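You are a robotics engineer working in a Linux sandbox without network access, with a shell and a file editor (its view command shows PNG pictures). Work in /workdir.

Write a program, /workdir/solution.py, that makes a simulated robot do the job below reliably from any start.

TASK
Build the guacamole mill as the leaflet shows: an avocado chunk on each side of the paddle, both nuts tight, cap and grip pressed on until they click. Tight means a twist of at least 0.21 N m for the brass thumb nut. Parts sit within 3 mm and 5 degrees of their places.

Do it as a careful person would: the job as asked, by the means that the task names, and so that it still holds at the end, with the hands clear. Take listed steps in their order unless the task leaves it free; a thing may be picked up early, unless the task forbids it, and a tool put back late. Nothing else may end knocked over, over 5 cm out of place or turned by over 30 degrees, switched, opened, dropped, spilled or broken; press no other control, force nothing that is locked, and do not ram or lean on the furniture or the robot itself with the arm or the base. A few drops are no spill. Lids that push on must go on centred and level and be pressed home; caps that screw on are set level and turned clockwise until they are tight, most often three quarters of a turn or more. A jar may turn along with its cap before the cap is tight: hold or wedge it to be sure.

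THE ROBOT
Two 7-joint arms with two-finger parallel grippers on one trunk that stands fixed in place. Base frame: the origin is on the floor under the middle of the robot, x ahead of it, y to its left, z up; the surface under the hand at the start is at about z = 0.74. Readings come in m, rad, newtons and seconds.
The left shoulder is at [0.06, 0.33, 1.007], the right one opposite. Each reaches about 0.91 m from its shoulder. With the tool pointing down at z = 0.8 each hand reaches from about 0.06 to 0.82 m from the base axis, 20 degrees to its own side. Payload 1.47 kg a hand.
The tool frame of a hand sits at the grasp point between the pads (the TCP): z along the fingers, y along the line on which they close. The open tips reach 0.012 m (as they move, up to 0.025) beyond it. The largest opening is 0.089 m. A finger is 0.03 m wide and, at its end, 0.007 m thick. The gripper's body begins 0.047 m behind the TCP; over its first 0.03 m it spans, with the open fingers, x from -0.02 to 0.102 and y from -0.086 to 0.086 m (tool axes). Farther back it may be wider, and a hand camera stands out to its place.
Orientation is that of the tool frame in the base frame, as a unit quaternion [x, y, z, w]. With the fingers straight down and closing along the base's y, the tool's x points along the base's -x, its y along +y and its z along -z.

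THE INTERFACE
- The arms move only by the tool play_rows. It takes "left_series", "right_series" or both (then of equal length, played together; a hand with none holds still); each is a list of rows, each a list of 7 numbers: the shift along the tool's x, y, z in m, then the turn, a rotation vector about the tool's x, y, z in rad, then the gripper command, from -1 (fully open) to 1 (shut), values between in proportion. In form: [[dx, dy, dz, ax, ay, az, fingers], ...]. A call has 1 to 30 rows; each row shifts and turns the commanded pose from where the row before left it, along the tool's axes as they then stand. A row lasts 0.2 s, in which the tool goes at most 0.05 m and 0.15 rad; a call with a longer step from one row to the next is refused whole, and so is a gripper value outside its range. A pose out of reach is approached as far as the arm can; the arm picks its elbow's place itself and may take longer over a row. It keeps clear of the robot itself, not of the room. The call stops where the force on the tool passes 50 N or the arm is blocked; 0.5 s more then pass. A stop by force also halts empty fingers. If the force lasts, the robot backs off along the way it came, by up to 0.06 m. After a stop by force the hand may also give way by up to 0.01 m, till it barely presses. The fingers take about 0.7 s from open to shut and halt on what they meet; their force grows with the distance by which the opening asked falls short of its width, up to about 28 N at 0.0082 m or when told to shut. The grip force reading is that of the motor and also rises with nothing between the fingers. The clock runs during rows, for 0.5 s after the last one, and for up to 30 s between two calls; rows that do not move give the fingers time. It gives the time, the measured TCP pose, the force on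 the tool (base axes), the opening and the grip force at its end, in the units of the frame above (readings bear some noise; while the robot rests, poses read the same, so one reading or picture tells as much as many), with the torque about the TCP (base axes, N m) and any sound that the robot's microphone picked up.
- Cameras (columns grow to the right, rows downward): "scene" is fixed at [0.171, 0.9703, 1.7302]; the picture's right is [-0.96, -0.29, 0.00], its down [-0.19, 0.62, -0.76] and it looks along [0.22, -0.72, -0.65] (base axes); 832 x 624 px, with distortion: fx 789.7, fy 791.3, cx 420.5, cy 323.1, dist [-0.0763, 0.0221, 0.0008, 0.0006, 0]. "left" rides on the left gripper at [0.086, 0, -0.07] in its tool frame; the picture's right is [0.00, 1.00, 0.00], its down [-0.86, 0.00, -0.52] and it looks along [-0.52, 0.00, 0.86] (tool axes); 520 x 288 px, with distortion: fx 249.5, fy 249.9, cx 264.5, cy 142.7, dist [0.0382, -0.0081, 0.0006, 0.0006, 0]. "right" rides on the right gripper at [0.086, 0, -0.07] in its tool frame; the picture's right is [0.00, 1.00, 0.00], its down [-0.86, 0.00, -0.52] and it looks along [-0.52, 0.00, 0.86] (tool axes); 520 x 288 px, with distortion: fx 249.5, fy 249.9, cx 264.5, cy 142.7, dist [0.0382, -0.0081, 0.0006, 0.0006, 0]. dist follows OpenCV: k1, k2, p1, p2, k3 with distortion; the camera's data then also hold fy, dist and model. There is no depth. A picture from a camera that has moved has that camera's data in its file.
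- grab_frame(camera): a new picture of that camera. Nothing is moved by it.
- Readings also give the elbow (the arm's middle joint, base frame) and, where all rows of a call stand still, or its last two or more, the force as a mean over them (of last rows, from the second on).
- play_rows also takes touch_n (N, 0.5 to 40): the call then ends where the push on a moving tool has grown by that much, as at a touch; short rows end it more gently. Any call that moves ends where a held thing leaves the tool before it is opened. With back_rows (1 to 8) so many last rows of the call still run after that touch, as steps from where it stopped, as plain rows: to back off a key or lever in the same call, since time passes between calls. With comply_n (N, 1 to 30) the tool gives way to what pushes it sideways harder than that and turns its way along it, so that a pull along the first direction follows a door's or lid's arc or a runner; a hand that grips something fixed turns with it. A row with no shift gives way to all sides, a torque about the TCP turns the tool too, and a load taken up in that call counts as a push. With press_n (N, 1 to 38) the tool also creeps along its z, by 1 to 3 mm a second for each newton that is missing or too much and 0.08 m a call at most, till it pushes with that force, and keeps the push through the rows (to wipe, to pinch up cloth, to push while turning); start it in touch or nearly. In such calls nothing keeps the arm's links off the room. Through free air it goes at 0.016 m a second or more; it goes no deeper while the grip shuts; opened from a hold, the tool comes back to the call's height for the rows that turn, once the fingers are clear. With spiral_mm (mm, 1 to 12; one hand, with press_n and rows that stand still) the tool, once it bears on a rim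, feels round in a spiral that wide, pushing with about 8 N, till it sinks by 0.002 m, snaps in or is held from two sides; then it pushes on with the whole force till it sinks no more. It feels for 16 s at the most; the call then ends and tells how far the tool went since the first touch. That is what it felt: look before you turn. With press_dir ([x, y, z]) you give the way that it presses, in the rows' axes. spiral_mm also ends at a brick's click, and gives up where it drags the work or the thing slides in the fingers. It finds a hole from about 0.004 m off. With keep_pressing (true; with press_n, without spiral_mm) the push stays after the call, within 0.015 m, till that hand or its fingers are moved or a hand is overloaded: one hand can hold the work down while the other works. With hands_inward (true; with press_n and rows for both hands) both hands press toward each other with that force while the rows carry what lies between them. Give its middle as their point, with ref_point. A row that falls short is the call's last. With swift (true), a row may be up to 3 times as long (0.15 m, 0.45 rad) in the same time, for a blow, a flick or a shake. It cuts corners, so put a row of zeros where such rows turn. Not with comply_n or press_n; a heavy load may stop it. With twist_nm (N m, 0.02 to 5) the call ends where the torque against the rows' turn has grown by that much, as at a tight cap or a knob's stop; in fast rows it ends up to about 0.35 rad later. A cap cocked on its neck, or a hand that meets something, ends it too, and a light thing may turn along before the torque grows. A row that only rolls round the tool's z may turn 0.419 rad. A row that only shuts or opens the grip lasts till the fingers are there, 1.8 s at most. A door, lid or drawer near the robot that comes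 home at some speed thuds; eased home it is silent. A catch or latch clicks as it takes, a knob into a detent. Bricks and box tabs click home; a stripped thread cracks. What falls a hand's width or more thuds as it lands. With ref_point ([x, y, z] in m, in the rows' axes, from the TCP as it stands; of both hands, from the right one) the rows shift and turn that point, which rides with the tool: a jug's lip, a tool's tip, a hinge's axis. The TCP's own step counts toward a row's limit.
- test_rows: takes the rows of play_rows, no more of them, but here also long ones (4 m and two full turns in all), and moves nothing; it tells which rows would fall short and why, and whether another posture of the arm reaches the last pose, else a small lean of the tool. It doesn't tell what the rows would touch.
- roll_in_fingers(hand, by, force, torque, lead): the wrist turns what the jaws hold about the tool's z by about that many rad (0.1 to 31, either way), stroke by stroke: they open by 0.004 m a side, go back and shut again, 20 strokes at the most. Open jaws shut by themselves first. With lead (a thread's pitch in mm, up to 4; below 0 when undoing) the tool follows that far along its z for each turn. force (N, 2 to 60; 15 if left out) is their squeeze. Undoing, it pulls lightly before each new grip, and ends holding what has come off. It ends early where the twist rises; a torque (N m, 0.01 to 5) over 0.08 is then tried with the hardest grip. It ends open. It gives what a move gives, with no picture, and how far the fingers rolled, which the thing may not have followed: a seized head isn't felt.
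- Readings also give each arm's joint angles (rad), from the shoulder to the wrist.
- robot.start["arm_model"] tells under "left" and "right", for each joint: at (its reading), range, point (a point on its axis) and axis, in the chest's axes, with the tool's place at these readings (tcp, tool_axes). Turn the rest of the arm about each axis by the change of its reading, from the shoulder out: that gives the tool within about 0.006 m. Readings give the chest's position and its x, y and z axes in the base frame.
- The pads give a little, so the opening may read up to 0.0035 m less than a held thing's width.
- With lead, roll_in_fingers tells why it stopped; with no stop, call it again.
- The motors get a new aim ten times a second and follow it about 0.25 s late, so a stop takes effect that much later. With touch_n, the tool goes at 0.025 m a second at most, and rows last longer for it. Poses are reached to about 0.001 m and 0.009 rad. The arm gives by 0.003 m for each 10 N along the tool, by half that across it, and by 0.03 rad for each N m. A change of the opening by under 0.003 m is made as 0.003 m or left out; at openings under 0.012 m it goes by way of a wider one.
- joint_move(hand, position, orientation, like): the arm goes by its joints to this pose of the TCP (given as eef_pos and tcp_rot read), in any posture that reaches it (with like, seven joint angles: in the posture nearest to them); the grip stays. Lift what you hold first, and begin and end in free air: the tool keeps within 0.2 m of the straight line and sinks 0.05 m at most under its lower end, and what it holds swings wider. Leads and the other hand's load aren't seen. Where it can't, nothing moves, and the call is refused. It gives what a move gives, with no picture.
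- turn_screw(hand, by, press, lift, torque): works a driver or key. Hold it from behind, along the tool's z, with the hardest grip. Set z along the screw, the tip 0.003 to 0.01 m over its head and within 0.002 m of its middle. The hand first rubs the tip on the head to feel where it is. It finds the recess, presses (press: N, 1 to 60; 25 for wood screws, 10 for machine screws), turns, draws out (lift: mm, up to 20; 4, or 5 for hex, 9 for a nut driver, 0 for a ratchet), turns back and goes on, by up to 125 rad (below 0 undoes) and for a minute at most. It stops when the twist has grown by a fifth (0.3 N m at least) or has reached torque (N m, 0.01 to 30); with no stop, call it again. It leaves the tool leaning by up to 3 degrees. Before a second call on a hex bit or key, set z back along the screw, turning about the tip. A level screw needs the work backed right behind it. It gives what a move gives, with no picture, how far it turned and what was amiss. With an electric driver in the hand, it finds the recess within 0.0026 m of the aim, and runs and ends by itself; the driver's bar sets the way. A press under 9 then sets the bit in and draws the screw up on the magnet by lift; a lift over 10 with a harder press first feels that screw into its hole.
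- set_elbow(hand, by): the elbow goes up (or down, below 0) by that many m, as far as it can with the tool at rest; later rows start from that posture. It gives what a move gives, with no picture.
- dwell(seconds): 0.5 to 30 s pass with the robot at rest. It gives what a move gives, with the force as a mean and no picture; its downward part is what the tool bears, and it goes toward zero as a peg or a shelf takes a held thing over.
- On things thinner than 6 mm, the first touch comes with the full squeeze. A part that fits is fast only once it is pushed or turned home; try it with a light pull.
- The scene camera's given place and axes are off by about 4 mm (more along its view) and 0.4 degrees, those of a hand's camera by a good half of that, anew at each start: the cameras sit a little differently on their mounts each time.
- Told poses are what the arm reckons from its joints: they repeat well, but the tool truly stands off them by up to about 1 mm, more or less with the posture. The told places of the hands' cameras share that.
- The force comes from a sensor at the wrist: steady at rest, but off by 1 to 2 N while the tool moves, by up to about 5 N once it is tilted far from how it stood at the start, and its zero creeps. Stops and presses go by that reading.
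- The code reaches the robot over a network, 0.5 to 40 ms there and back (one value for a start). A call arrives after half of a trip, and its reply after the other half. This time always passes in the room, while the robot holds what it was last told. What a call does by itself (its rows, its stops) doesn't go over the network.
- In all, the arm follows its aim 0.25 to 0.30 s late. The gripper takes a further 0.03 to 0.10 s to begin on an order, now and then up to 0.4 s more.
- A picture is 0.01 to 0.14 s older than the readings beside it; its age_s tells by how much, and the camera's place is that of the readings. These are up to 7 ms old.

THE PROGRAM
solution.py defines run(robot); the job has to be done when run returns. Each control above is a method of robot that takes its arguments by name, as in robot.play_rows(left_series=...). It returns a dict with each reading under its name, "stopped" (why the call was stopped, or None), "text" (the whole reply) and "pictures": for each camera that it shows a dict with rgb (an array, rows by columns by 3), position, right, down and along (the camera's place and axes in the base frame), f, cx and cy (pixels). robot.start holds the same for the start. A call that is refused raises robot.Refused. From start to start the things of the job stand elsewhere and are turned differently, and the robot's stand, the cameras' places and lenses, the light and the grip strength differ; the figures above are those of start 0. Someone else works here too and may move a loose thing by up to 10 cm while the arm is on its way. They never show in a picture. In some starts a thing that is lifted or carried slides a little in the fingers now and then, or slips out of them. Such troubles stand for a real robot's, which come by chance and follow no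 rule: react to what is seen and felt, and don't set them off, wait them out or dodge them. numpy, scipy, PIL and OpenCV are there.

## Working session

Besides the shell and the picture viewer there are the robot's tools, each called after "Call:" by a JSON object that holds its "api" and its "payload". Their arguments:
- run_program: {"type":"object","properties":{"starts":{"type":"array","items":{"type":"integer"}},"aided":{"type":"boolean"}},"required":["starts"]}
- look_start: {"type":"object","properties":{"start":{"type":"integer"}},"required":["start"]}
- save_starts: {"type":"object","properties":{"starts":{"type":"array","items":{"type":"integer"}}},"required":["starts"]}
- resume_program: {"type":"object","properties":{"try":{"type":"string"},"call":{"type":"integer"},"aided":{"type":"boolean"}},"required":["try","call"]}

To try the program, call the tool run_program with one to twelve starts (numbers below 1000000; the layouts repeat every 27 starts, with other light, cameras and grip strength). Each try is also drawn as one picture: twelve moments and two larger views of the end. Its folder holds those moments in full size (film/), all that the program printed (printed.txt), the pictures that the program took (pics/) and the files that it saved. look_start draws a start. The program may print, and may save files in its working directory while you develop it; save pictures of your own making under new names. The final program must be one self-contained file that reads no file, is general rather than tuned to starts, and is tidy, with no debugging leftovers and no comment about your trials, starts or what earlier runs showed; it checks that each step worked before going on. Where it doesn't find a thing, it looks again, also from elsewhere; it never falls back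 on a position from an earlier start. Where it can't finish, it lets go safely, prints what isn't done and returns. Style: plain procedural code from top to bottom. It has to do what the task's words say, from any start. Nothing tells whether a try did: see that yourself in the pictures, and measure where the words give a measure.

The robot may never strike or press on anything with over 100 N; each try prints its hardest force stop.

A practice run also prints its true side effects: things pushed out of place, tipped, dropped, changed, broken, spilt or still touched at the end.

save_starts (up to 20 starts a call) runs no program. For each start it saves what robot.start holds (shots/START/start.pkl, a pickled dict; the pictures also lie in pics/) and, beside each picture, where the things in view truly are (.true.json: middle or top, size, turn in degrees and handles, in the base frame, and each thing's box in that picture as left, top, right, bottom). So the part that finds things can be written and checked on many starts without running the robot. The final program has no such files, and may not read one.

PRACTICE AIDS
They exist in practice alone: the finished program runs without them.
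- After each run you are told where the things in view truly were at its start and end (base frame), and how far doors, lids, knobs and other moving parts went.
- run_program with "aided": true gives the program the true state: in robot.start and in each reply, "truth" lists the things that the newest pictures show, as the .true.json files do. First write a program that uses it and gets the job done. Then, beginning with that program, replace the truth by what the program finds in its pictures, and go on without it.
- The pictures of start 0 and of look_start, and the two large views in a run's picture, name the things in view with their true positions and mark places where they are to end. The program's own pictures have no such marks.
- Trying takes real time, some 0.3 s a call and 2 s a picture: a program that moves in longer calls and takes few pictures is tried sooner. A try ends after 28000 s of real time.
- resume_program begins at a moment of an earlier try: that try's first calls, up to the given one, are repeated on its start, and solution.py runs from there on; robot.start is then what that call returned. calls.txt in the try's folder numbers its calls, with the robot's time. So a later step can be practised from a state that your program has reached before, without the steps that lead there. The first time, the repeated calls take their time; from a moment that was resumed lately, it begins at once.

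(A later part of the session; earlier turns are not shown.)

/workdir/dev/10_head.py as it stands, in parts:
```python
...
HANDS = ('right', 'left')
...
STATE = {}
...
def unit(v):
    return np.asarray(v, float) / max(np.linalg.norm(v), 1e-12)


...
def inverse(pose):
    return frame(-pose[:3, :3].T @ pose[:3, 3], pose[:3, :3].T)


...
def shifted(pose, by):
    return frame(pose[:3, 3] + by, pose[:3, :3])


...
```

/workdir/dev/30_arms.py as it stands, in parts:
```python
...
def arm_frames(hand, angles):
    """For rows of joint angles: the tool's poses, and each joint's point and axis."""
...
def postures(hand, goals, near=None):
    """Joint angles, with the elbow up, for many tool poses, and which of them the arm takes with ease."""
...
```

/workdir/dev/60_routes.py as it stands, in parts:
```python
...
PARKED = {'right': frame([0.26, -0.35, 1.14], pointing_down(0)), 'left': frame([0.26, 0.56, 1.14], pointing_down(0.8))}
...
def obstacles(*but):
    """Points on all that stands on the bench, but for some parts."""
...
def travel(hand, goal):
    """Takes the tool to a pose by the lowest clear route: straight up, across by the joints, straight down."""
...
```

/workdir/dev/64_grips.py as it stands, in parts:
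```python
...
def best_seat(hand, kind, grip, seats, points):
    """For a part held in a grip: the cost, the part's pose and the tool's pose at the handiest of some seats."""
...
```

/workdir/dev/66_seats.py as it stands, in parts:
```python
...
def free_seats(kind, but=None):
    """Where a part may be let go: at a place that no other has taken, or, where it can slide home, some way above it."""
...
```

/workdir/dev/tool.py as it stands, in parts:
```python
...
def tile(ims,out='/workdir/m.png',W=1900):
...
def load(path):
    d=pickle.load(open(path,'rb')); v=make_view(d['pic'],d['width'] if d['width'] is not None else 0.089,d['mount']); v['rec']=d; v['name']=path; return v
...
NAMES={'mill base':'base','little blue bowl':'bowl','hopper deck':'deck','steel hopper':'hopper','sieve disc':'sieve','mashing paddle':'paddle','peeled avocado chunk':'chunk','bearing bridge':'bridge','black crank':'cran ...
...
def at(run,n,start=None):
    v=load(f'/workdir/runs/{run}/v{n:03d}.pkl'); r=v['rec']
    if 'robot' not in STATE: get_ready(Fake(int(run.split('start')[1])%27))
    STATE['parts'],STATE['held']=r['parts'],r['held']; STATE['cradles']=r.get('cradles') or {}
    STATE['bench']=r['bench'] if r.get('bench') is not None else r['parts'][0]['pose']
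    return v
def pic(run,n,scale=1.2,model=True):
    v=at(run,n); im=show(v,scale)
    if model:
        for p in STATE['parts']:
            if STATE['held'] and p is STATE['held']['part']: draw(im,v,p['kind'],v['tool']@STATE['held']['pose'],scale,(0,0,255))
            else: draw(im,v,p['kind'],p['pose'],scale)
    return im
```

```bash
cd /workdir; cat dev/tool.py dev/plantest.py; ls runs | tail -8
```

```text
import sys,pickle,glob,json,os
for f in sorted(glob.glob('/workdir/dev/[1-7][0-9]_*.py')): exec(compile(open(f).read(),f,'exec'))
np.set_printoptions(precision=4,suppress=True,linewidth=170)
log=peek=lambda *a: None
def start_mount(s,h):
    st=pickle.load(open(f'/workdir/shots/{s}/start.pkl','rb'))
    return calibrate([make_view(st['pictures'][h],0.089,CAMERA_MOUNT)])
def oldview(run,name,s,h,w=0.089):
    return make_view(pickle.load(open(f'/workdir/runs/{run}/{name}.pkl','rb')),w,start_mount(s,h))
def rectify(v,o,a,b,ra,rb,res,grid=0.005):
    A,B=np.meshgrid(np.arange(ra[0],ra[1],res),np.arange(rb[1],rb[0],-res))
    uv=project(v,np.array(o)+A[...,None]*np.array(a)+B[...,None]*np.array(b)).astype(np.float32)
    im=cv2.remap(v['image'],uv[...,0],uv[...,1],cv2.INTER_CUBIC)
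    im=(255*(im.clip(0,255)/255)**0.8).astype(np.uint8)[:,:,::-1].copy(); ov=im.copy()
    for k in range(-60,61):
        col=(0,0,255) if k==0 else (255,0,0) if k%2==0 else (255,255,0)
        c=int(round((k*grid-ra[0])/res)); cv2.line(ov,(c,0),(c,im.shape[0]),col,1)
        c=int(round((rb[1]-k*grid)/res)); cv2.line(ov,(0,c),(im.shape[1],c),col,1)
    return cv2.addWeighted(im,0.65,ov,0.35,0)
def side(v,o,ra,rb,res,grid=0.005):
    d=unit((np.array(o)-v['eye'][:3,3])*[1,1,0]); return rectify(v,o,np.cross(d,Z),Z,ra,rb,res,grid)
def tile(ims,out='/workdir/m.png',W=1900):
    rows=[[]];x=0
    for i in ims:
        if x+i.shape[1]>W and rows[-1]: rows.append([]);x=0
        rows[-1].append(i);x+=i.shape[1]+4
    H=sum(max(i.shape[0] for i in r)+4 for r in rows);Wd=max(sum(i.shape[1]+4 for i in r) for r in rows);O=np.zeros((H,Wd,3),np.uint8);y=0
    for r in rows:
        x=0
        for i in r: O[y:y+i.shape[0],x:x+i.shape[1]]=i;x+=i.shape[1]+4
        y+=max(i.shape[0] for i in r)+4
    cv2.imwrite(out,O)
class Fake:
    class Refused(Exception): pass
    def __init__(s,n): s.start=pickle.load(open(f'/workdir/shots/{n}/start.pkl','rb'))
def load(path):
    d=pickle.load(open(path,'rb')); v=make_view(d['pic'],d['width'] if d['width'] is not None else 0.089,d['mount']); v['rec']=d; v['name']=path; return v
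def views(run): return [load(f) for f in sorted(glob.glob(f'/workdir/runs/{run}/v*.pkl'))]
def show(v,scale=1,text=None):
    im=cv2.resize((255*(v['image'].clip(0,255)/255)**0.8).astype(np.uint8)[:,:,::-1],None,fx=scale,fy=scale,interpolation=cv2.INTER_CUBIC).copy()
    cv2.putText(im,text or (os.path.basename(v['name'])[:4]+' '+str(v['rec']['tag'])),(3,14),0,0.5,(0,255,255),1); return im
def tri(*pairs):
    A=np.zeros((3,3));B=np.zeros(3)
    for v,px in pairs:
        d=unit(rays(v,px));M=np.eye(3)-np.outer(d,d);A+=M;B+=M@v['eye'][:3,3]
    return np.linalg.solve(A,B)
NAMES={'mill base':'base','little blue bowl':'bowl','hopper deck':'deck','steel hopper':'hopper','sieve disc':'sieve','mashing paddle':'paddle','peeled avocado chunk':'chunk','bearing bridge':'bridge','black crank':'crank','brass thumb nut':'nut','brass shaft cap':'cap','green crank grip':'grip','long spacer':'long spacer','short spacer':'short spacer','mill leaflet':'leaflet'}
def true_pose(t):
    k=NAMES[t['name']]; b=KINDS[k]['body']; c=(b.min(0)+b.max(0))/2
    R=turn(Z*np.radians(t['yaw']+90))
    return k,frame(np.array(t['centre'])-R@c,R)
def draw(im,v,kind,pose,scale,col=(0,255,0)):
    for c,sp,px,n in contours(v,kind,pose):
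        for p in px: cv2.circle(im,tuple(np.round(((p+.5)*scale-.5)*16).astype(int).tolist()),10,col,-1,cv2.LINE_AA,4)
def crop(im,v,kind,pose,scale,pad=14):
    p=project(v,apply(pose,KINDS[kind]['body'])); lo=np.maximum((p.min(0)-pad)*scale,0).astype(int); hi=np.maximum((p.max(0)+pad)*scale,1).astype(int); return im[lo[1]:hi[1],lo[0]:hi[0]].copy()
def surveys():
    out={}
    for s in (0,1,2,5,7,11,12,14):
        out[s]=[]
        for n,h in (('s0','left'),('s1','right'),('s2','right')):
            v=oldview(f'008_start{s}',n,s,h); v['truth']=pickle.load(open(f'/workdir/runs/008_start{s}/{n}.pkl','rb'))['truth']; v['name']=f'{s}{n}'; v['rec']={'tag':''}; out[s].append(v)
    return out
sys.path.insert(0,'/workdir')
def alltruth(s,V=()):
    T={}
    for f in glob.glob(f'/workdir/shots/{s%27}/pics/*.true.json'):
        for t in json.load(open(f))['things']: T[t['name'],tuple(np.round(t['centre'],2))]=t
    for v in V:
        for t in v.get('truth') or []: T[t['name'],tuple(np.round(t['centre'],2))]=t
    return [t for t in T.values() if t['name'] in NAMES]
def compare(parts,T):
    o=''; used=set()
    for p in parts:
        b=KINDS[p['kind']]['body']; c=apply(p['pose'],(b.min(0)+b.max(0))/2)
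        C=[t for t in T if NAMES[t['name']]==p['kind']]
        if not C: o+=' ?%s(%.2f,%s,L%d)'%(p['kind'],p['score'],np.round(c,3),lean_of(p['pose'])); continue
        t=min(C,key=lambda t:np.linalg.norm(c-t['centre'])); e=(c-t['centre'])*1000; used.add(id(t))
        dl=min(lean_of(p['pose']),180-lean_of(p['pose']))-min(t['tilt'],180-t['tilt'])
        if np.abs(e).max()>3.5 or abs(dl)>6 or p['score']<0.5: o+=' %s(%.2f e%s L%d/%d)'%(p['kind'],p['score'],np.round(e).astype(int),lean_of(p['pose']),t['tilt'])
    for k in KINDS:
        n=sum(p['kind']==k for p in parts)
        if n<KINDS[k]['count'] and k!='leaflet': o+=' MISSING '+k
    return o
def setup(run,s):
    STATE.pop('bench',None); get_ready(Fake(s%27)); V=views(run)
    for v in V: v['truth']=v['rec']['truth']
    p=[p for p in sort_out(sightings('base',V[:2])+sightings('deck',V[:2]),[]) if p['kind']=='base'][0]
    p.update(pose=p['pose'] @ frame(axes=turn(Z * np.pi * (p['pose'][0, 0] < 0))), placed=True)
    STATE['parts'],STATE['bench']=[p],p['pose']
    for v in V: v.pop('clear',None)
    return V
def overlay(V,parts,scale=1.2):
    ims=[]
    for v in V:
        im=show(v,scale)
        for p in parts: draw(im,v,p['kind'],p['pose'],scale)
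        ims.append(im)
    return ims
def why(hand,poses,openings,points,rise):
    poses=np.array(poses); angles,good=postures(hand,poses); above,ga=postures(hand,[shifted(p,Z*rise) for p in poses],angles); ag=arm_gaps(hand,angles,points)
    for i,p in enumerate(poses):
        B=hand_boxes(openings[0]); gs=[min(gap_to(points,shifted(p,Z*h),b[None]) for h in np.linspace(0,rise,3)) for b in B]
        print('   hd %4.0f tilt %2.0f'%(np.degrees(np.arctan2(p[1,0],p[0,0])),180-lean_of(p)),good[i],ga[i],angles[i].round(2),'dq %.2f arm %.3f head %.4f gap %.4f box %d'%(np.abs(above[i]-angles[i]).max(),ag[i],min(headroom(p,hand_boxes(o)) for o in openings),min(gs),np.argmin(gs)))
def build_to(last):
    for kind in PLACES:
        if kind==last: return
        for n in range(KINDS[kind]['count']):
            L=loose(kind)
            if L: STATE['parts']=[p for p in STATE['parts'] if p is not L[0]]
            STATE['parts'].append({'kind':kind,'pose':places(kind)[n],'placed':True,'score':1,'place':n})
def at(run,n,start=None):
    v=load(f'/workdir/runs/{run}/v{n:03d}.pkl'); r=v['rec']
    if 'robot' not in STATE: get_ready(Fake(int(run.split('start')[1])%27))
    STATE['parts'],STATE['held']=r['parts'],r['held']; STATE['cradles']=r.get('cradles') or {}
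    STATE['bench']=r['bench'] if r.get('bench') is not None else r['parts'][0]['pose']
    return v
def pic(run,n,scale=1.2,model=True):
    v=at(run,n); im=show(v,scale)
    if model:
        for p in STATE['parts']:
            if STATE['held'] and p is STATE['held']['part']: draw(im,v,p['kind'],v['tool']@STATE['held']['pose'],scale,(0,0,255))
            else: draw(im,v,p['kind'],p['pose'],scale)
    return im
exec(open('/workdir/dev/tool.py').read())
import time
def scene(s):
    STATE.pop('bench',None); get_ready(Fake(s)); P=[]
    for t in alltruth(s):
        k,p=true_pose(t)
        if k=='leaflet' or any(q['kind']==k and np.linalg.norm(q['pose'][:2,3]-p[:2,3])<0.005 for q in P): continue
        if t['tilt']>1:
            if t['tilt']<80: continue
            p=resting(k,np.array(t['centre']),np.radians(t['yaw']),90,0.74 if t['centre'][2]<0.756 else 0.752)
        else: p[2,3]=min([0.752,0.761,0.74],key=lambda z:abs(z-p[2,3]))
        P.append({'kind':k,'pose':p,'placed':k=='base','score':1})
    STATE['parts']=P; STATE['bench']=placed('base')[0]['pose']
    P.append({'kind':'leaflet','pose':STATE['bench']@frame([0.17,0.02,-0.012]),'placed':True,'score':1})
def fake_aside(p):
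    pl=plan_aside(p); seats=pl and pl['seats']
    if not pl: return ' %s:NOASIDE'%p['kind']
    c,seat,tool=best_seat(pl['hand'],p['kind'],pl['grip'],seats,obstacles(p)); p['pose']=shifted(tool@inverse(pl['grip']['pose']),-Z*seat['short'])
    return ' %s>%s'%(p['kind'][:6],(apply(inverse(STATE['bench']),middle_of(p))[:2]*1000).astype(int))
if __name__=='__main__':
  for s in map(int,sys.argv[1:]):
    scene(s); o=''; t0=time.time()
    for kind in PLACES:
        if kind=='deck':
            for p in under_deck(): o+=fake_aside(p)
        for n in range(KINDS[kind]['count']):
            L=sorted(loose(kind),key=lambda p:lean_of(p['pose'])); place=free_seats(kind)[0]['place']
            if L:
                p=L[0]; pl=plan_pick(p,GRIPS[kind],free_seats(kind))
                for _ in range(2):
                  if not pl:
                    o+=fake_aside(in_the_way(p) or p); pl=plan_pick(p,GRIPS[kind],free_seats(kind))
                if pl:
                    c,seat,tool=best_seat(pl['hand'],kind,pl['grip'],free_seats(kind),obstacles(p)); place=seat['place']
                    o+=' %s:%s%.1f'%(kind[:3],pl['hand'][0],pl['cost'])
                else: o+=' %s:NOPLAN'%kind
                STATE['parts']=[q for q in STATE['parts'] if q is not p]
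            STATE['parts'].append({'kind':kind,'pose':places(kind)[place],'placed':True,'score':1,'place':place})
    print(s,'%.0fs'%(time.time()-t0),o,flush=True)
019_start6
020_start6
021_start6
022_start6
023_start57
023_start65
023_start68
023_start72
```

```bash
cd /workdir; for s in 57 65 68; do echo "--- $s"; grep -n -B3 -A1 REFUSED runs/023_start$s/log.txt | cut -c1-220 | head -24; done; ls runs/023_start57 | grep -v pkl; grep -n "joint_move" runs/023_start57/calls.txt | tail -5 | cut -c1-400
```

```text
--- 57
535- 533.5 in hand 0.89 [ 0.0003  0.0001 -0.0003] [ 0.0218 -0.1473 -0.0306]
536- 534.9 #359 play r  [ 0.6079 -0.508   0.7826] F [0.4, 0.4, -0.1] T [-0.07, 0.05, -0.04] w 0.0184 28.0  
537- 536.2 #360 play r  [ 0.6081 -0.5083  0.8303] F [0.3, 0.3, -0.3] T [-0.06, 0.05, -0.03] w 0.0184 27.8  
538: 536.2 #361 joint_move REFUSED the robot refused a call: it found no way there; nothing moved
539- 536.2 SETBACK the robot refused a call: it found no way there; nothing moved
--
571- 563.5 in hand 0.98 [-0.0002  0.0001  0.0001] [ 0.0067  0.5081 -0.1348]
572- 564.9 #385 play r  [ 0.6094 -0.5151  0.7828] F [0.0, 0.4, 0.0] T [-0.07, 0.02, 0.0] w 0.0184 27.6  
573- 566.3 #386 play r  [ 0.6092 -0.5155  0.8307] F [0.2, 0.3, -0.2] T [-0.08, 0.03, -0.01] w 0.0184 27.7  
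574: 566.3 #387 joint_move REFUSED the robot refused a call: it found no way there; nothing moved
575- 566.3 SETBACK the robot refused a call: it found no way there; nothing moved
--
608- 593.4 in hand 0.98 [-0.0003  0.0001 -0.0003] [ 0.0173 -0.1313 -0.0637]
609- 594.8 #412 play r  [ 0.6094 -0.5066  0.7831] F [0.3, 0.4, -0.1] T [-0.07, 0.03, -0.03] w 0.0184 28.0  
610- 596.1 #413 play r  [ 0.6089 -0.5068  0.8307] F [0.0, 0.4, -0.1] T [-0.06, 0.02, -0.02] w 0.0184 27.6  
611: 596.1 #414 joint_move REFUSED the robot refused a call: it found no way there; nothing moved
612- 596.1 SETBACK the robot refused a call: it found no way there; nothing moved
--
644- 624.1 in hand 0.97 [-0.0002 -0.      0.0001] [-0.0034  0.5478 -0.0049]
645- 625.5 #438 play r  [ 0.6105 -0.5137  0.7824] F [0.2, 0.3, -0.1] T [-0.05, 0.03, -0.01] w 0.0184 28.5  
646- 627.0 #439 play r  [ 0.6103 -0.5142  0.8303] F [0.6, 0.6, 0.0] T [-0.08, 0.08, -0.04] w 0.0184 27.6  
647: 627.0 #440 joint_move REFUSED the robot refused a call: it found no way there; nothing moved
648- 627.0 SETBACK the robot refused a call: it found no way there; nothing moved
--
--- 65
1007-1397.3 in hand 0.53 [0.0001 0.0001 0.    ] [-0.0229 -0.2283 -0.0219]
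1008-1397.3 in hand 0.86 [ 0.0031  0.0001 -0.0013] [ -0.0612 -10.4896  -0.0448]
1009-1399.7 #745 play r  [ 0.5124 -0.105   1.1229] F [0.6, 1.6, -0.6] T [-0.14, 0.0, -0.08] w 0.0257 28.0  
1010:1399.7 #746 joint_move REFUSED the robot refused a call: it found no way there; nothing moved
1011-1399.7 SETBACK the robot refused a call: it found no way there; nothing moved
--- 68
561- 559.9 #356 play l  [0.3939 0.0116 0.7956] F [-0.2, 0.0, -0.3] T [0.08, -0.05, 0.01] w 0.03 28.4  
562- 561.3 #357 play l  [0.3938 0.0116 0.8437] F [-0.2, 0.1, -0.4] T [0.06, -0.04, 0.03] w 0.03 28.2  
563- 563.4 #358 play l  [0.3941 0.012  0.9241] F [0.0, -0.1, -0.5] T [0.08, -0.02, 0.01] w 0.03 28.4  
564: 563.4 #359 joint_move REFUSED the robot refused a call: it found no way there; nothing moved
565- 563.4 SETBACK the robot refused a call: it found no way there; nothing moved
--
600- 607.8 #386 play l  [0.3941 0.0119 0.7951] F [-0.3, 0.1, -0.5] T [0.06, -0.05, 0.02] w 0.03 27.9  
601- 609.2 #387 play l  [0.3942 0.0123 0.8433] F [-0.1, 0.1, 0.0] T [0.09, -0.03, 0.01] w 0.03 27.3  
602- 611.5 #388 play l  [0.3939 0.0118 0.9241] F [0.1, -0.3, -0.4] T [0.11, -0.01, 0.01] w 0.03 27.4  
603: 611.5 #389 joint_move REFUSED the robot refused a call: it found no way there; nothing moved
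604- 611.5 SETBACK the robot refused a call: it found no way there; nothing moved
calls.txt
film
film.png
log.txt
pics
printed.txt
solution.py
527:527 757.4 s joint_move
531:531 763.3 s joint_move
544:544 774.3 s joint_move
550:550 784.6 s joint_move
551:551 785.4 s joint_move
```

```bash
cd /workdir; cat > /tmp/r1.py <<'E'
exec(open('/workdir/dev/tool.py').read())
def sim(run,n,dz,ck):
    STATE.clear()
    v=at(run,n); d=pickle.load(open(f'/workdir/runs/{run}/ck{ck:03d}.pkl','rb'))
    STATE['robot'].start.update(d['start'])
    held=STATE['held']; hand=held['hand']; kind=held['part']['kind']
    tool=shifted(v['tool'],Z*dz); q=postures(hand,[tool])[0][0]
    STATE['aim']={h:PARKED[h] for h in HANDS}; STATE['aim'][hand]=tool
    STATE['readings'][hand+'_joint angles']=q; STATE['readings'][hand+'_width']=held['width']
    grip={'pose':inverse(held['pose']),'width':held['width']}
    c,seat,t=best_seat(hand,kind,grip,free_seats(kind),obstacles(held['part']))
    if seat is None: print('no seat'); return
    goal=shifted(t,Z*seat['rise'])
    global swing_to,go
    cur=[q,tool]
    def go(h,*g,**k): print(' go',g[-1][:3,3]); cur[0]=postures(h,[g[-1]],cur[0])[0][0]; cur[1]=g[-1]
    def swing_to(h,g,a):
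        path=np.linspace(cur[0],a,30); P=arm_frames(h,path)[0][:,:3,3]; A,B=P[0],P[-1]; u=unit(B-A)
        s=np.clip((P-A)@u,0,np.linalg.norm(B-A)); off=np.linalg.norm(P-A-s[:,None]*u,axis=1)
        print(' swing',cur[0].round(2),'->',a.round(2),g[:3,3],'stray %.3f sink %.3f'%(off.max(),min(A[2],B[2])-P[:,2].min()), 'z',g[:3,2]); cur[0]=a
    print(run,kind,hand,'tool z',tool[:3,2]); travel(hand,goal)
import glob
for run,n,dz in (('023_start57',358,0.06),('023_start68',355,0.06),('023_start65',744,0)):
    cks=sorted(int(f[-7:-4]) for f in glob.glob(f'/workdir/runs/{run}/ck*.pkl')); ck=max(c for c in cks if c<n)
    print(sorted(int(f[-7:-4]) for f in glob.glob(f'/workdir/runs/{run}/v*.pkl') if abs(int(f[-7:-4])-n)<6))
    sim(run,n,dz,ck)
E
python3 /tmp/r1.py
```

```text
[353, 358, 362, 363]
023_start57 short spacer right tool z [ 0.0447 -0.7072 -0.7056]
 swing [-0.08  0.52  0.    1.89 -1.05  0.94  2.17] -> [ 0.94  0.9   0.    0.66 -0.74  1.87 -1.28] [0.5562 0.0583 1.0405] stray 0.120 sink 0.000 z [ 0.3537 -0.6085 -0.7103]
 go [0.5562 0.0583 1.0205]
[350, 355, 360]
023_start68 bridge left tool z [-0.0025 -0.4975 -0.8675]
 go [0.394  0.0123 0.9236]
 swing [ 0.63 -0.13  0.    2.43  0.73  0.65 -1.49] -> [ 0.45  0.06  0.    1.81  0.53  1.09 -1.32] [0.5143 0.0103 1.0637] stray 0.014 sink 0.000 z [ 0.0051 -0.4973 -0.8676]
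 go [0.5143 0.0103 1.0187]
[744, 747, 748, 749]
023_start65 grip right tool z [ 0.0819 -0.8622 -0.5   ]
 swing [ 0.83  0.58  0.    1.26 -0.79  2.01  2.23] -> [ 0.83  0.58  0.    1.27 -0.79  2.01  2.23] [ 0.5124 -0.1052  1.0428] stray 0.000 sink 0.000 z [ 0.0824 -0.8631 -0.4983]
```

```bash
cd /workdir; grep -n "=====\|SETBACK" runs/023_start65/log.txt | cut -c1-120; ls -la --time-style=full-iso runs/008_start*/printed.txt runs/008_start*/s0.pkl | cut -c30-
```

```text
38:  31.8 ===== long spacer checkpoint 18 real 59461
78:  86.9 ===== long spacer checkpoint 46 real 59546
85:  90.1 ===== long spacer checkpoint 49 real 59551
129: 145.2 ===== long spacer checkpoint 87 real 59645
137: 148.4 ===== bowl checkpoint 90 real 59648
174: 186.7 ===== bowl checkpoint 116 real 59715
181: 191.1 ===== deck checkpoint 119 real 59721
226: 243.0 ===== deck checkpoint 152 real 59800
231: 246.2 ===== hopper checkpoint 154 real 59805
282: 308.2 ===== hopper checkpoint 194 real 59902
288: 310.6 ===== sieve checkpoint 196 real 59906
323: 352.5 ===== sieve checkpoint 220 real 59988
329: 354.9 ===== paddle checkpoint 222 real 59991
370: 396.0 ===== paddle checkpoint 250 real 60068
377: 398.4 ===== chunk checkpoint 253 real 60072
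412: 435.2 ===== chunk checkpoint 277 real 60143
421: 443.6 ===== chunk checkpoint 281 real 60152
457: 478.2 ===== chunk checkpoint 306 real 60214
467: 483.3 SETBACK there is no way to take hold of the chunk again
470: 483.3 ===== chunk checkpoint 312 real 60226
478: 485.3 ===== short spacer checkpoint 314 real 60228
515: 528.6 ===== short spacer checkpoint 340 real 60309
522: 530.5 ===== short spacer checkpoint 342 real 60312
565: 576.5 ===== short spacer checkpoint 379 real 60398
573: 578.6 ===== bridge checkpoint 381 real 60401
606: 624.8 ===== bridge checkpoint 405 real 60485
658: 673.1 ===== bridge checkpoint 439 real 60576
663: 676.2 ===== nut checkpoint 441 real 60581
713: 871.1 ===== nut checkpoint 476 real 61010
719: 873.1 ===== nut checkpoint 478 real 61013
749: 919.9 ===== nut checkpoint 499 real 61096
800:1127.6 ===== nut checkpoint 533 real 61708
807:1130.6 ===== crank checkpoint 535 real 61712
873:1252.8 SETBACK the crank does not go into its place
888:1267.5 ===== crank checkpoint 649 real 62119
938:1327.0 ===== crank checkpoint 699 real 62261
944:1329.0 ===== cap checkpoint 701 real 62265
979:1368.6 ===== cap checkpoint 725 real 62339
985:1370.5 ===== grip checkpoint 727 real 62343
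1011:1399.7 SETBACK the robot refused a call: it found no way there; nothing moved
1024:1412.9 ===== grip checkpoint 756 real 62413
1072:1472.8 ===== cap checkpoint 787 real 62568
1089:1503.1 ===== cap checkpoint 801 real 62615
1095:1506.2 ===== grip checkpoint 803 real 62618
1112:1524.5 SETBACK the grip does not click
1115:1524.5 ===== grip checkpoint 819 real 62652
1132:1544.8 SETBACK the grip does not click
1135:1544.8 ===== grip checkpoint 835 real 62684
1152:1564.3 SETBACK the grip does not click
1155:1564.3 ===== grip checkpoint 851 real 62711
1172:1584.6 SETBACK the grip does not click
1175:1584.6 ===== grip checkpoint 867 real 62753
1192:1603.9 SETBACK the grip does not click
1195:1603.9 ===== grip checkpoint 883 real 62791
1212:1624.0 SETBACK the grip does not click
37 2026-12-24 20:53:20.198465002 +0000 runs/008_start0/printed.txt
60 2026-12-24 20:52:50.913496232 +0000 runs/008_start0/s0.pkl
53 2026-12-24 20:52:22.618462250 +0000 runs/008_start1/printed.txt
60 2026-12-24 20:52:11.465175200 +0000 runs/008_start1/s0.pkl
49 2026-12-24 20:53:04.107550113 +0000 runs/008_start11/printed.txt
60 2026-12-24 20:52:53.325801437 +0000 runs/008_start11/s0.pkl
54 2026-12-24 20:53:01.978579120 +0000 runs/008_start12/printed.txt
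63 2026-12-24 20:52:50.976085525 +0000 runs/008_start12/s0.pkl
55 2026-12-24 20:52:23.738504228 +0000 runs/008_start14/printed.txt
60 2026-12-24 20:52:11.207555326 +0000 runs/008_start14/s0.pkl
55 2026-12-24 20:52:21.270462185 +0000 runs/008_start2/printed.txt
60 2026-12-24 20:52:10.015951520 +0000 runs/008_start2/s0.pkl
51 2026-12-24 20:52:23.695165504 +0000 runs/008_start5/printed.txt
60 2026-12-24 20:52:11.932541756 +0000 runs/008_start5/s0.pkl
55 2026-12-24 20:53:00.506464061 +0000 runs/008_start7/printed.txt
60 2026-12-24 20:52:50.293873699 +0000 runs/008_start7/s0.pkl
```

```bash
cd /workdir; grep -n "=====\|SETBACK" runs/023_start68/log.txt | cut -c1-120
```

```text
38:  36.6 ===== long spacer checkpoint 18 real 59464
79:  93.3 ===== long spacer checkpoint 47 real 59546
85:  95.5 ===== long spacer checkpoint 49 real 59550
130: 148.7 ===== long spacer checkpoint 79 real 59653
138: 153.1 ===== bowl checkpoint 82 real 59659
177: 190.8 ===== bowl checkpoint 110 real 59723
183: 193.7 ===== deck checkpoint 112 real 59728
228: 242.9 ===== deck checkpoint 145 real 59804
233: 246.0 ===== hopper checkpoint 147 real 59808
268: 281.2 ===== hopper checkpoint 171 real 59872
274: 283.6 ===== sieve checkpoint 173 real 59876
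309: 324.1 ===== sieve checkpoint 197 real 59957
315: 326.4 ===== paddle checkpoint 199 real 59961
357: 368.7 ===== paddle checkpoint 228 real 60041
364: 371.0 ===== chunk checkpoint 231 real 60044
399: 408.1 ===== chunk checkpoint 255 real 60117
408: 414.9 ===== chunk checkpoint 259 real 60124
444: 451.8 ===== chunk checkpoint 284 real 60186
454: 457.0 ===== short spacer checkpoint 288 real 60193
489: 493.1 ===== short spacer checkpoint 312 real 60259
496: 494.7 ===== short spacer checkpoint 314 real 60263
533: 529.6 ===== short spacer checkpoint 339 real 60330
541: 531.3 ===== bridge checkpoint 341 real 60333
565: 563.4 SETBACK the robot refused a call: it found no way there; nothing moved
578: 573.3 ===== bridge checkpoint 369 real 60404
604: 611.5 SETBACK the robot refused a call: it found no way there; nothing moved
617: 621.3 ===== bridge checkpoint 399 real 60491
643: 685.1 SETBACK the right hand was stopped (right hand): the held thing left the tool; the commanded pose is now the 
646: 685.1 ===== bridge checkpoint 421 real 60628
734: 848.0 SETBACK the bridge does not go into its place
748: 862.6 ===== bridge checkpoint 554 real 61085
808: 921.6 ===== bridge checkpoint 600 real 61238
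813: 924.6 ===== nut checkpoint 602 real 61242
862:1122.1 ===== nut checkpoint 643 real 61767
868:1123.9 ===== nut checkpoint 645 real 61770
902:1171.1 ===== nut checkpoint 668 real 61856
963:1234.7 SETBACK the nut does not get tight
969:1238.3 ===== nut checkpoint 713 real 62017
982:1252.7 SETBACK the fingers did not close on the nut as they should
985:1252.7 ===== nut checkpoint 724 real 62040
998:1266.4 SETBACK the fingers did not close on the nut as they should
1001:1266.4 ===== nut checkpoint 735 real 62063
1014:1280.1 SETBACK the fingers did not close on the nut as they should
1017:1280.1 ===== nut checkpoint 746 real 62085
1030:1294.0 SETBACK the fingers did not close on the nut as they should
1033:1294.0 ===== nut checkpoint 757 real 62108
1046:1307.8 SETBACK the fingers did not close on the nut as they should
1049:1307.8 ===== nut checkpoint 768 real 62130
1062:1321.7 SETBACK the fingers did not close on the nut as they should
```

```bash
cd /workdir; sed -n '377,478p' runs/023_start65/log.txt | grep -v '#[0-9]* join' | grep -v '#.* play .  \[.*[0-9]  $' | sed 's/array(//g; s/  */ /g' | cut -c1-190
```

```text
 398.4 ===== chunk checkpoint 253 real 60072
 401.7 #255 look right
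 401.7 close look chunk [(0.81, [ 0.3447, -0.2593, 0.7665]), 0), (0.77, [ 0.4144, -0.2591, 0.7666]), 0)]
 401.7 plan right 6.53 0.064 tool lean 13
 408.0 #258 look right
 408.0 hover chunk 0.84 [ 0. -0.0003 0.0001] 0
 411.0 #260 play r {'touch_n': 4} [ 0.4124 -0.2598 0.8095] F [0.4, -0.1, 0.1] T [0.02, 0.03, -0.01] w 0.064 0.1 
 412.9 #261 play r {'touch_n': 4} [ 0.411 -0.2599 0.7895] F [0.6, 0.3, 0.2] T [-0.04, 0.06, 0.0] w 0.064 0.0 
 413.9 #263 look right
 413.9 in hand 0.28 [0.0002 0.0003 0. ] [ 0.1993 -0.0612 -0.1288]
 425.0 #269 look right
 425.0 in hand 0.76 [ 0. 0.0002 -0.0003] [ 0.2002 -0.2045 -0.0915]
 425.0 in hand 0.8 [ 0.0005 0.0002 -0.0006] [ 0.0397 -1.9048 0.1361]
 428.6 line [-0.0003 0.0006 0.0091] [-0.2716 -0.0525 -0.3494]
 429.6 line [-0.0002 -0.0006 0.0068] [-0.221 -0.0504 0.2326]
 430.3 line [0.0003 0. 0.0046] [0.2469 0.0639 0.1691]
 431.7 #274 play r {'touch_n': 2.5} [ 0.4822 -0.0624 0.897 ] F [0.4, 0.2, -0.2] T [-0.04, 0.05, -0.01] w 0.041 2.1 
 431.7 height 0.0003 [0.0001 0. ]
 435.2 ===== chunk checkpoint 277 real 60143
 443.6 #281 look right
 443.6 measure deck 0.68 [ 0.5088 -0.0601 0.8493] [ 0.0002 -0.0001 -0. ] -179.8
 443.6 measure paddle 0.9 [ 0.5077 -0.0623 0.85 ] [-0.0006 -0. -0. ] -0.1
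 443.6 measure chunk 0.75 [ 0.479 -0.0629 0.85 ] [-0.0006 -0.0006 -0. ] -178.2
 443.6 off chunk 0.0007 1.9
 443.6 ===== chunk checkpoint 281 real 60152
 448.0 #284 look right
 448.0 close look chunk [(0.74, [ 0.3442, -0.2594, 0.7665]), 0)]
 448.0 plan right 7.92 0.048 tool lean 13
 453.7 #287 look right
 453.7 hover chunk 0.82 [ 0.0001 0.0001 -0.0001] 0
 456.7 #289 play r {'touch_n': 4} [ 0.3421 -0.2598 0.809 ] F [0.5, 0.2, 0.3] T [-0.03, 0.04, 0.01] w 0.0488 0.0 
 458.6 #290 play r {'touch_n': 4} [ 0.3411 -0.2593 0.7891] F [0.2, 0.1, 0.3] T [-0.01, 0.01, 0.01] w 0.0488 0.2 
 459.6 #292 look right
 459.6 in hand 0.51 [0.0004 0.0004 0. ] [ 0.3226 -0.0897 -0.2044]
 468.3 #298 look right
 468.3 in hand 0.61 [ 0. 0.0001 -0.0002] [ 0.2271 -0.1777 -0.1169]
 468.3 in hand 0.6 [ 0.0019 -0.0001 -0.001 ] [ 0.0979 -5.5248 -0.1209]
 471.9 line [-0.0005 0.0005 0.0086] [ 0.273 -0.1612 -0.0492]
 472.6 line [ 0. -0.0003 0.0066] [ 0.273 -0.1612 -0.0492]
 473.4 line [-0.0008 0.0002 0.005 ] [-0.3098 0.1798 -0.0988]
 474.7 #303 play r {'touch_n': 2.5} [ 0.5334 -0.0619 0.8967] F [0.7, 0.3, 0.3] T [-0.05, 0.06, 0.01] w 0.041 2.4 
 474.7 height 0.0002 [-0.0001 0. ]
 478.2 ===== chunk checkpoint 306 real 60214
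 483.3 #310 look right
 483.3 measure deck 0.7 [ 0.5095 -0.0599 0.8493] [0.0007 0.0003 0. ] -179.9
 483.3 measure paddle 0.76 [ 0.5084 -0.0614 0.85 ] [-0. 0.0006 -0. ] -0.3
 483.3 measure chunk 0.77 [ 0.4797 -0.0629 0.85 ] [-0.0001 -0.0003 -0. ] -177.2
 483.3 measure chunk 0.55 [ 0.5374 -0.0616 0.85 ] [ 0.0004 0.0005 -0. ] 4.3
 483.3 off chunk 0.0003 4.6
 483.3 SETBACK there is no way to take hold of the chunk again
 483.3 #311 look right
 483.3 #312 look left
 483.3 ===== chunk checkpoint 312 real 60226
 485.3 #314 look right
 485.3 measure deck 0.7 [ 0.5091 -0.0599 0.8493] [-0.0004 -0.0001 0. ] -179.8
 485.3 measure paddle 0.79 [ 0.5079 -0.0616 0.85 ] [-0.0001 -0.0001 -0. ] 0.0
 485.3 measure chunk 0.78 [ 0.4791 -0.063 0.85 ] [-0.0002 -0. -0. ] -177.1
 485.3 measure chunk 0.53 [ 0.5371 -0.0617 0.85 ] [ 0.0001 -0. 0. ] 3.6
 485.3 off chunk 0.0005 3.5
 485.3 ===== short spacer checkpoint 314 real 60228
```

```bash
cd /workdir; cat > /tmp/r2.py <<'E'
exec(open('/workdir/dev/tool.py').read())
run='023_start65'
for n in (255,281,284,310,314,344,383):
    try: v=load(f'/workdir/runs/{run}/v{n:03d}.pkl')
    except Exception: continue
    print(n,[(NAMES[t['name']],np.round(t['centre'],4).tolist(),t['yaw'],t['tilt']) for t in v['rec']['truth'] if t['name'] in NAMES and NAMES[t['name']] in('chunk','paddle','deck')])
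tile([pic(run,n,1.8) for n in (263,269,292,298,281,314)])
E
python3 /tmp/r2.py
```

```text
255 [('deck', [0.509, -0.06, 0.855], -90.0, 0), ('paddle', [0.508, -0.062, 0.914], -90.0, 0), ('chunk', [0.414, -0.26, 0.766], -90.0, 0), ('chunk', [0.344, -0.259, 0.766], -90.0, 0)]
281 [('deck', [0.509, -0.06, 0.855], -90.0, 0), ('paddle', [0.508, -0.062, 0.914], -90.0, 0), ('chunk', [0.48, -0.063, 0.864], 89.0, 0), ('chunk', [0.344, -0.259, 0.766], -90.0, 0)]
284 [('deck', [0.509, -0.06, 0.855], -90.0, 0), ('paddle', [0.508, -0.062, 0.914], -90.0, 0), ('chunk', [0.48, -0.063, 0.864], 89.0, 0), ('chunk', [0.344, -0.259, 0.766], -90.0, 0)]
310 [('deck', [0.509, -0.06, 0.855], -90.0, 0), ('paddle', [0.508, -0.062, 0.914], -90.0, 0), ('chunk', [0.48, -0.063, 0.864], 89.0, 0), ('chunk', [0.537, -0.062, 0.864], -88.0, 0)]
314 [('deck', [0.509, -0.06, 0.855], -90.0, 0), ('paddle', [0.508, -0.062, 0.914], -90.0, 0), ('chunk', [0.48, -0.063, 0.864], 89.0, 0), ('chunk', [0.537, -0.062, 0.864], -88.0, 0)]
383 [('deck', [0.509, -0.061, 0.855], -90.0, 0), ('paddle', [0.508, -0.062, 0.914], -90.0, 0), ('chunk', [0.48, -0.063, 0.864], 89.0, 0), ('chunk', [0.537, -0.062, 0.864], -88.0, 0)]
```

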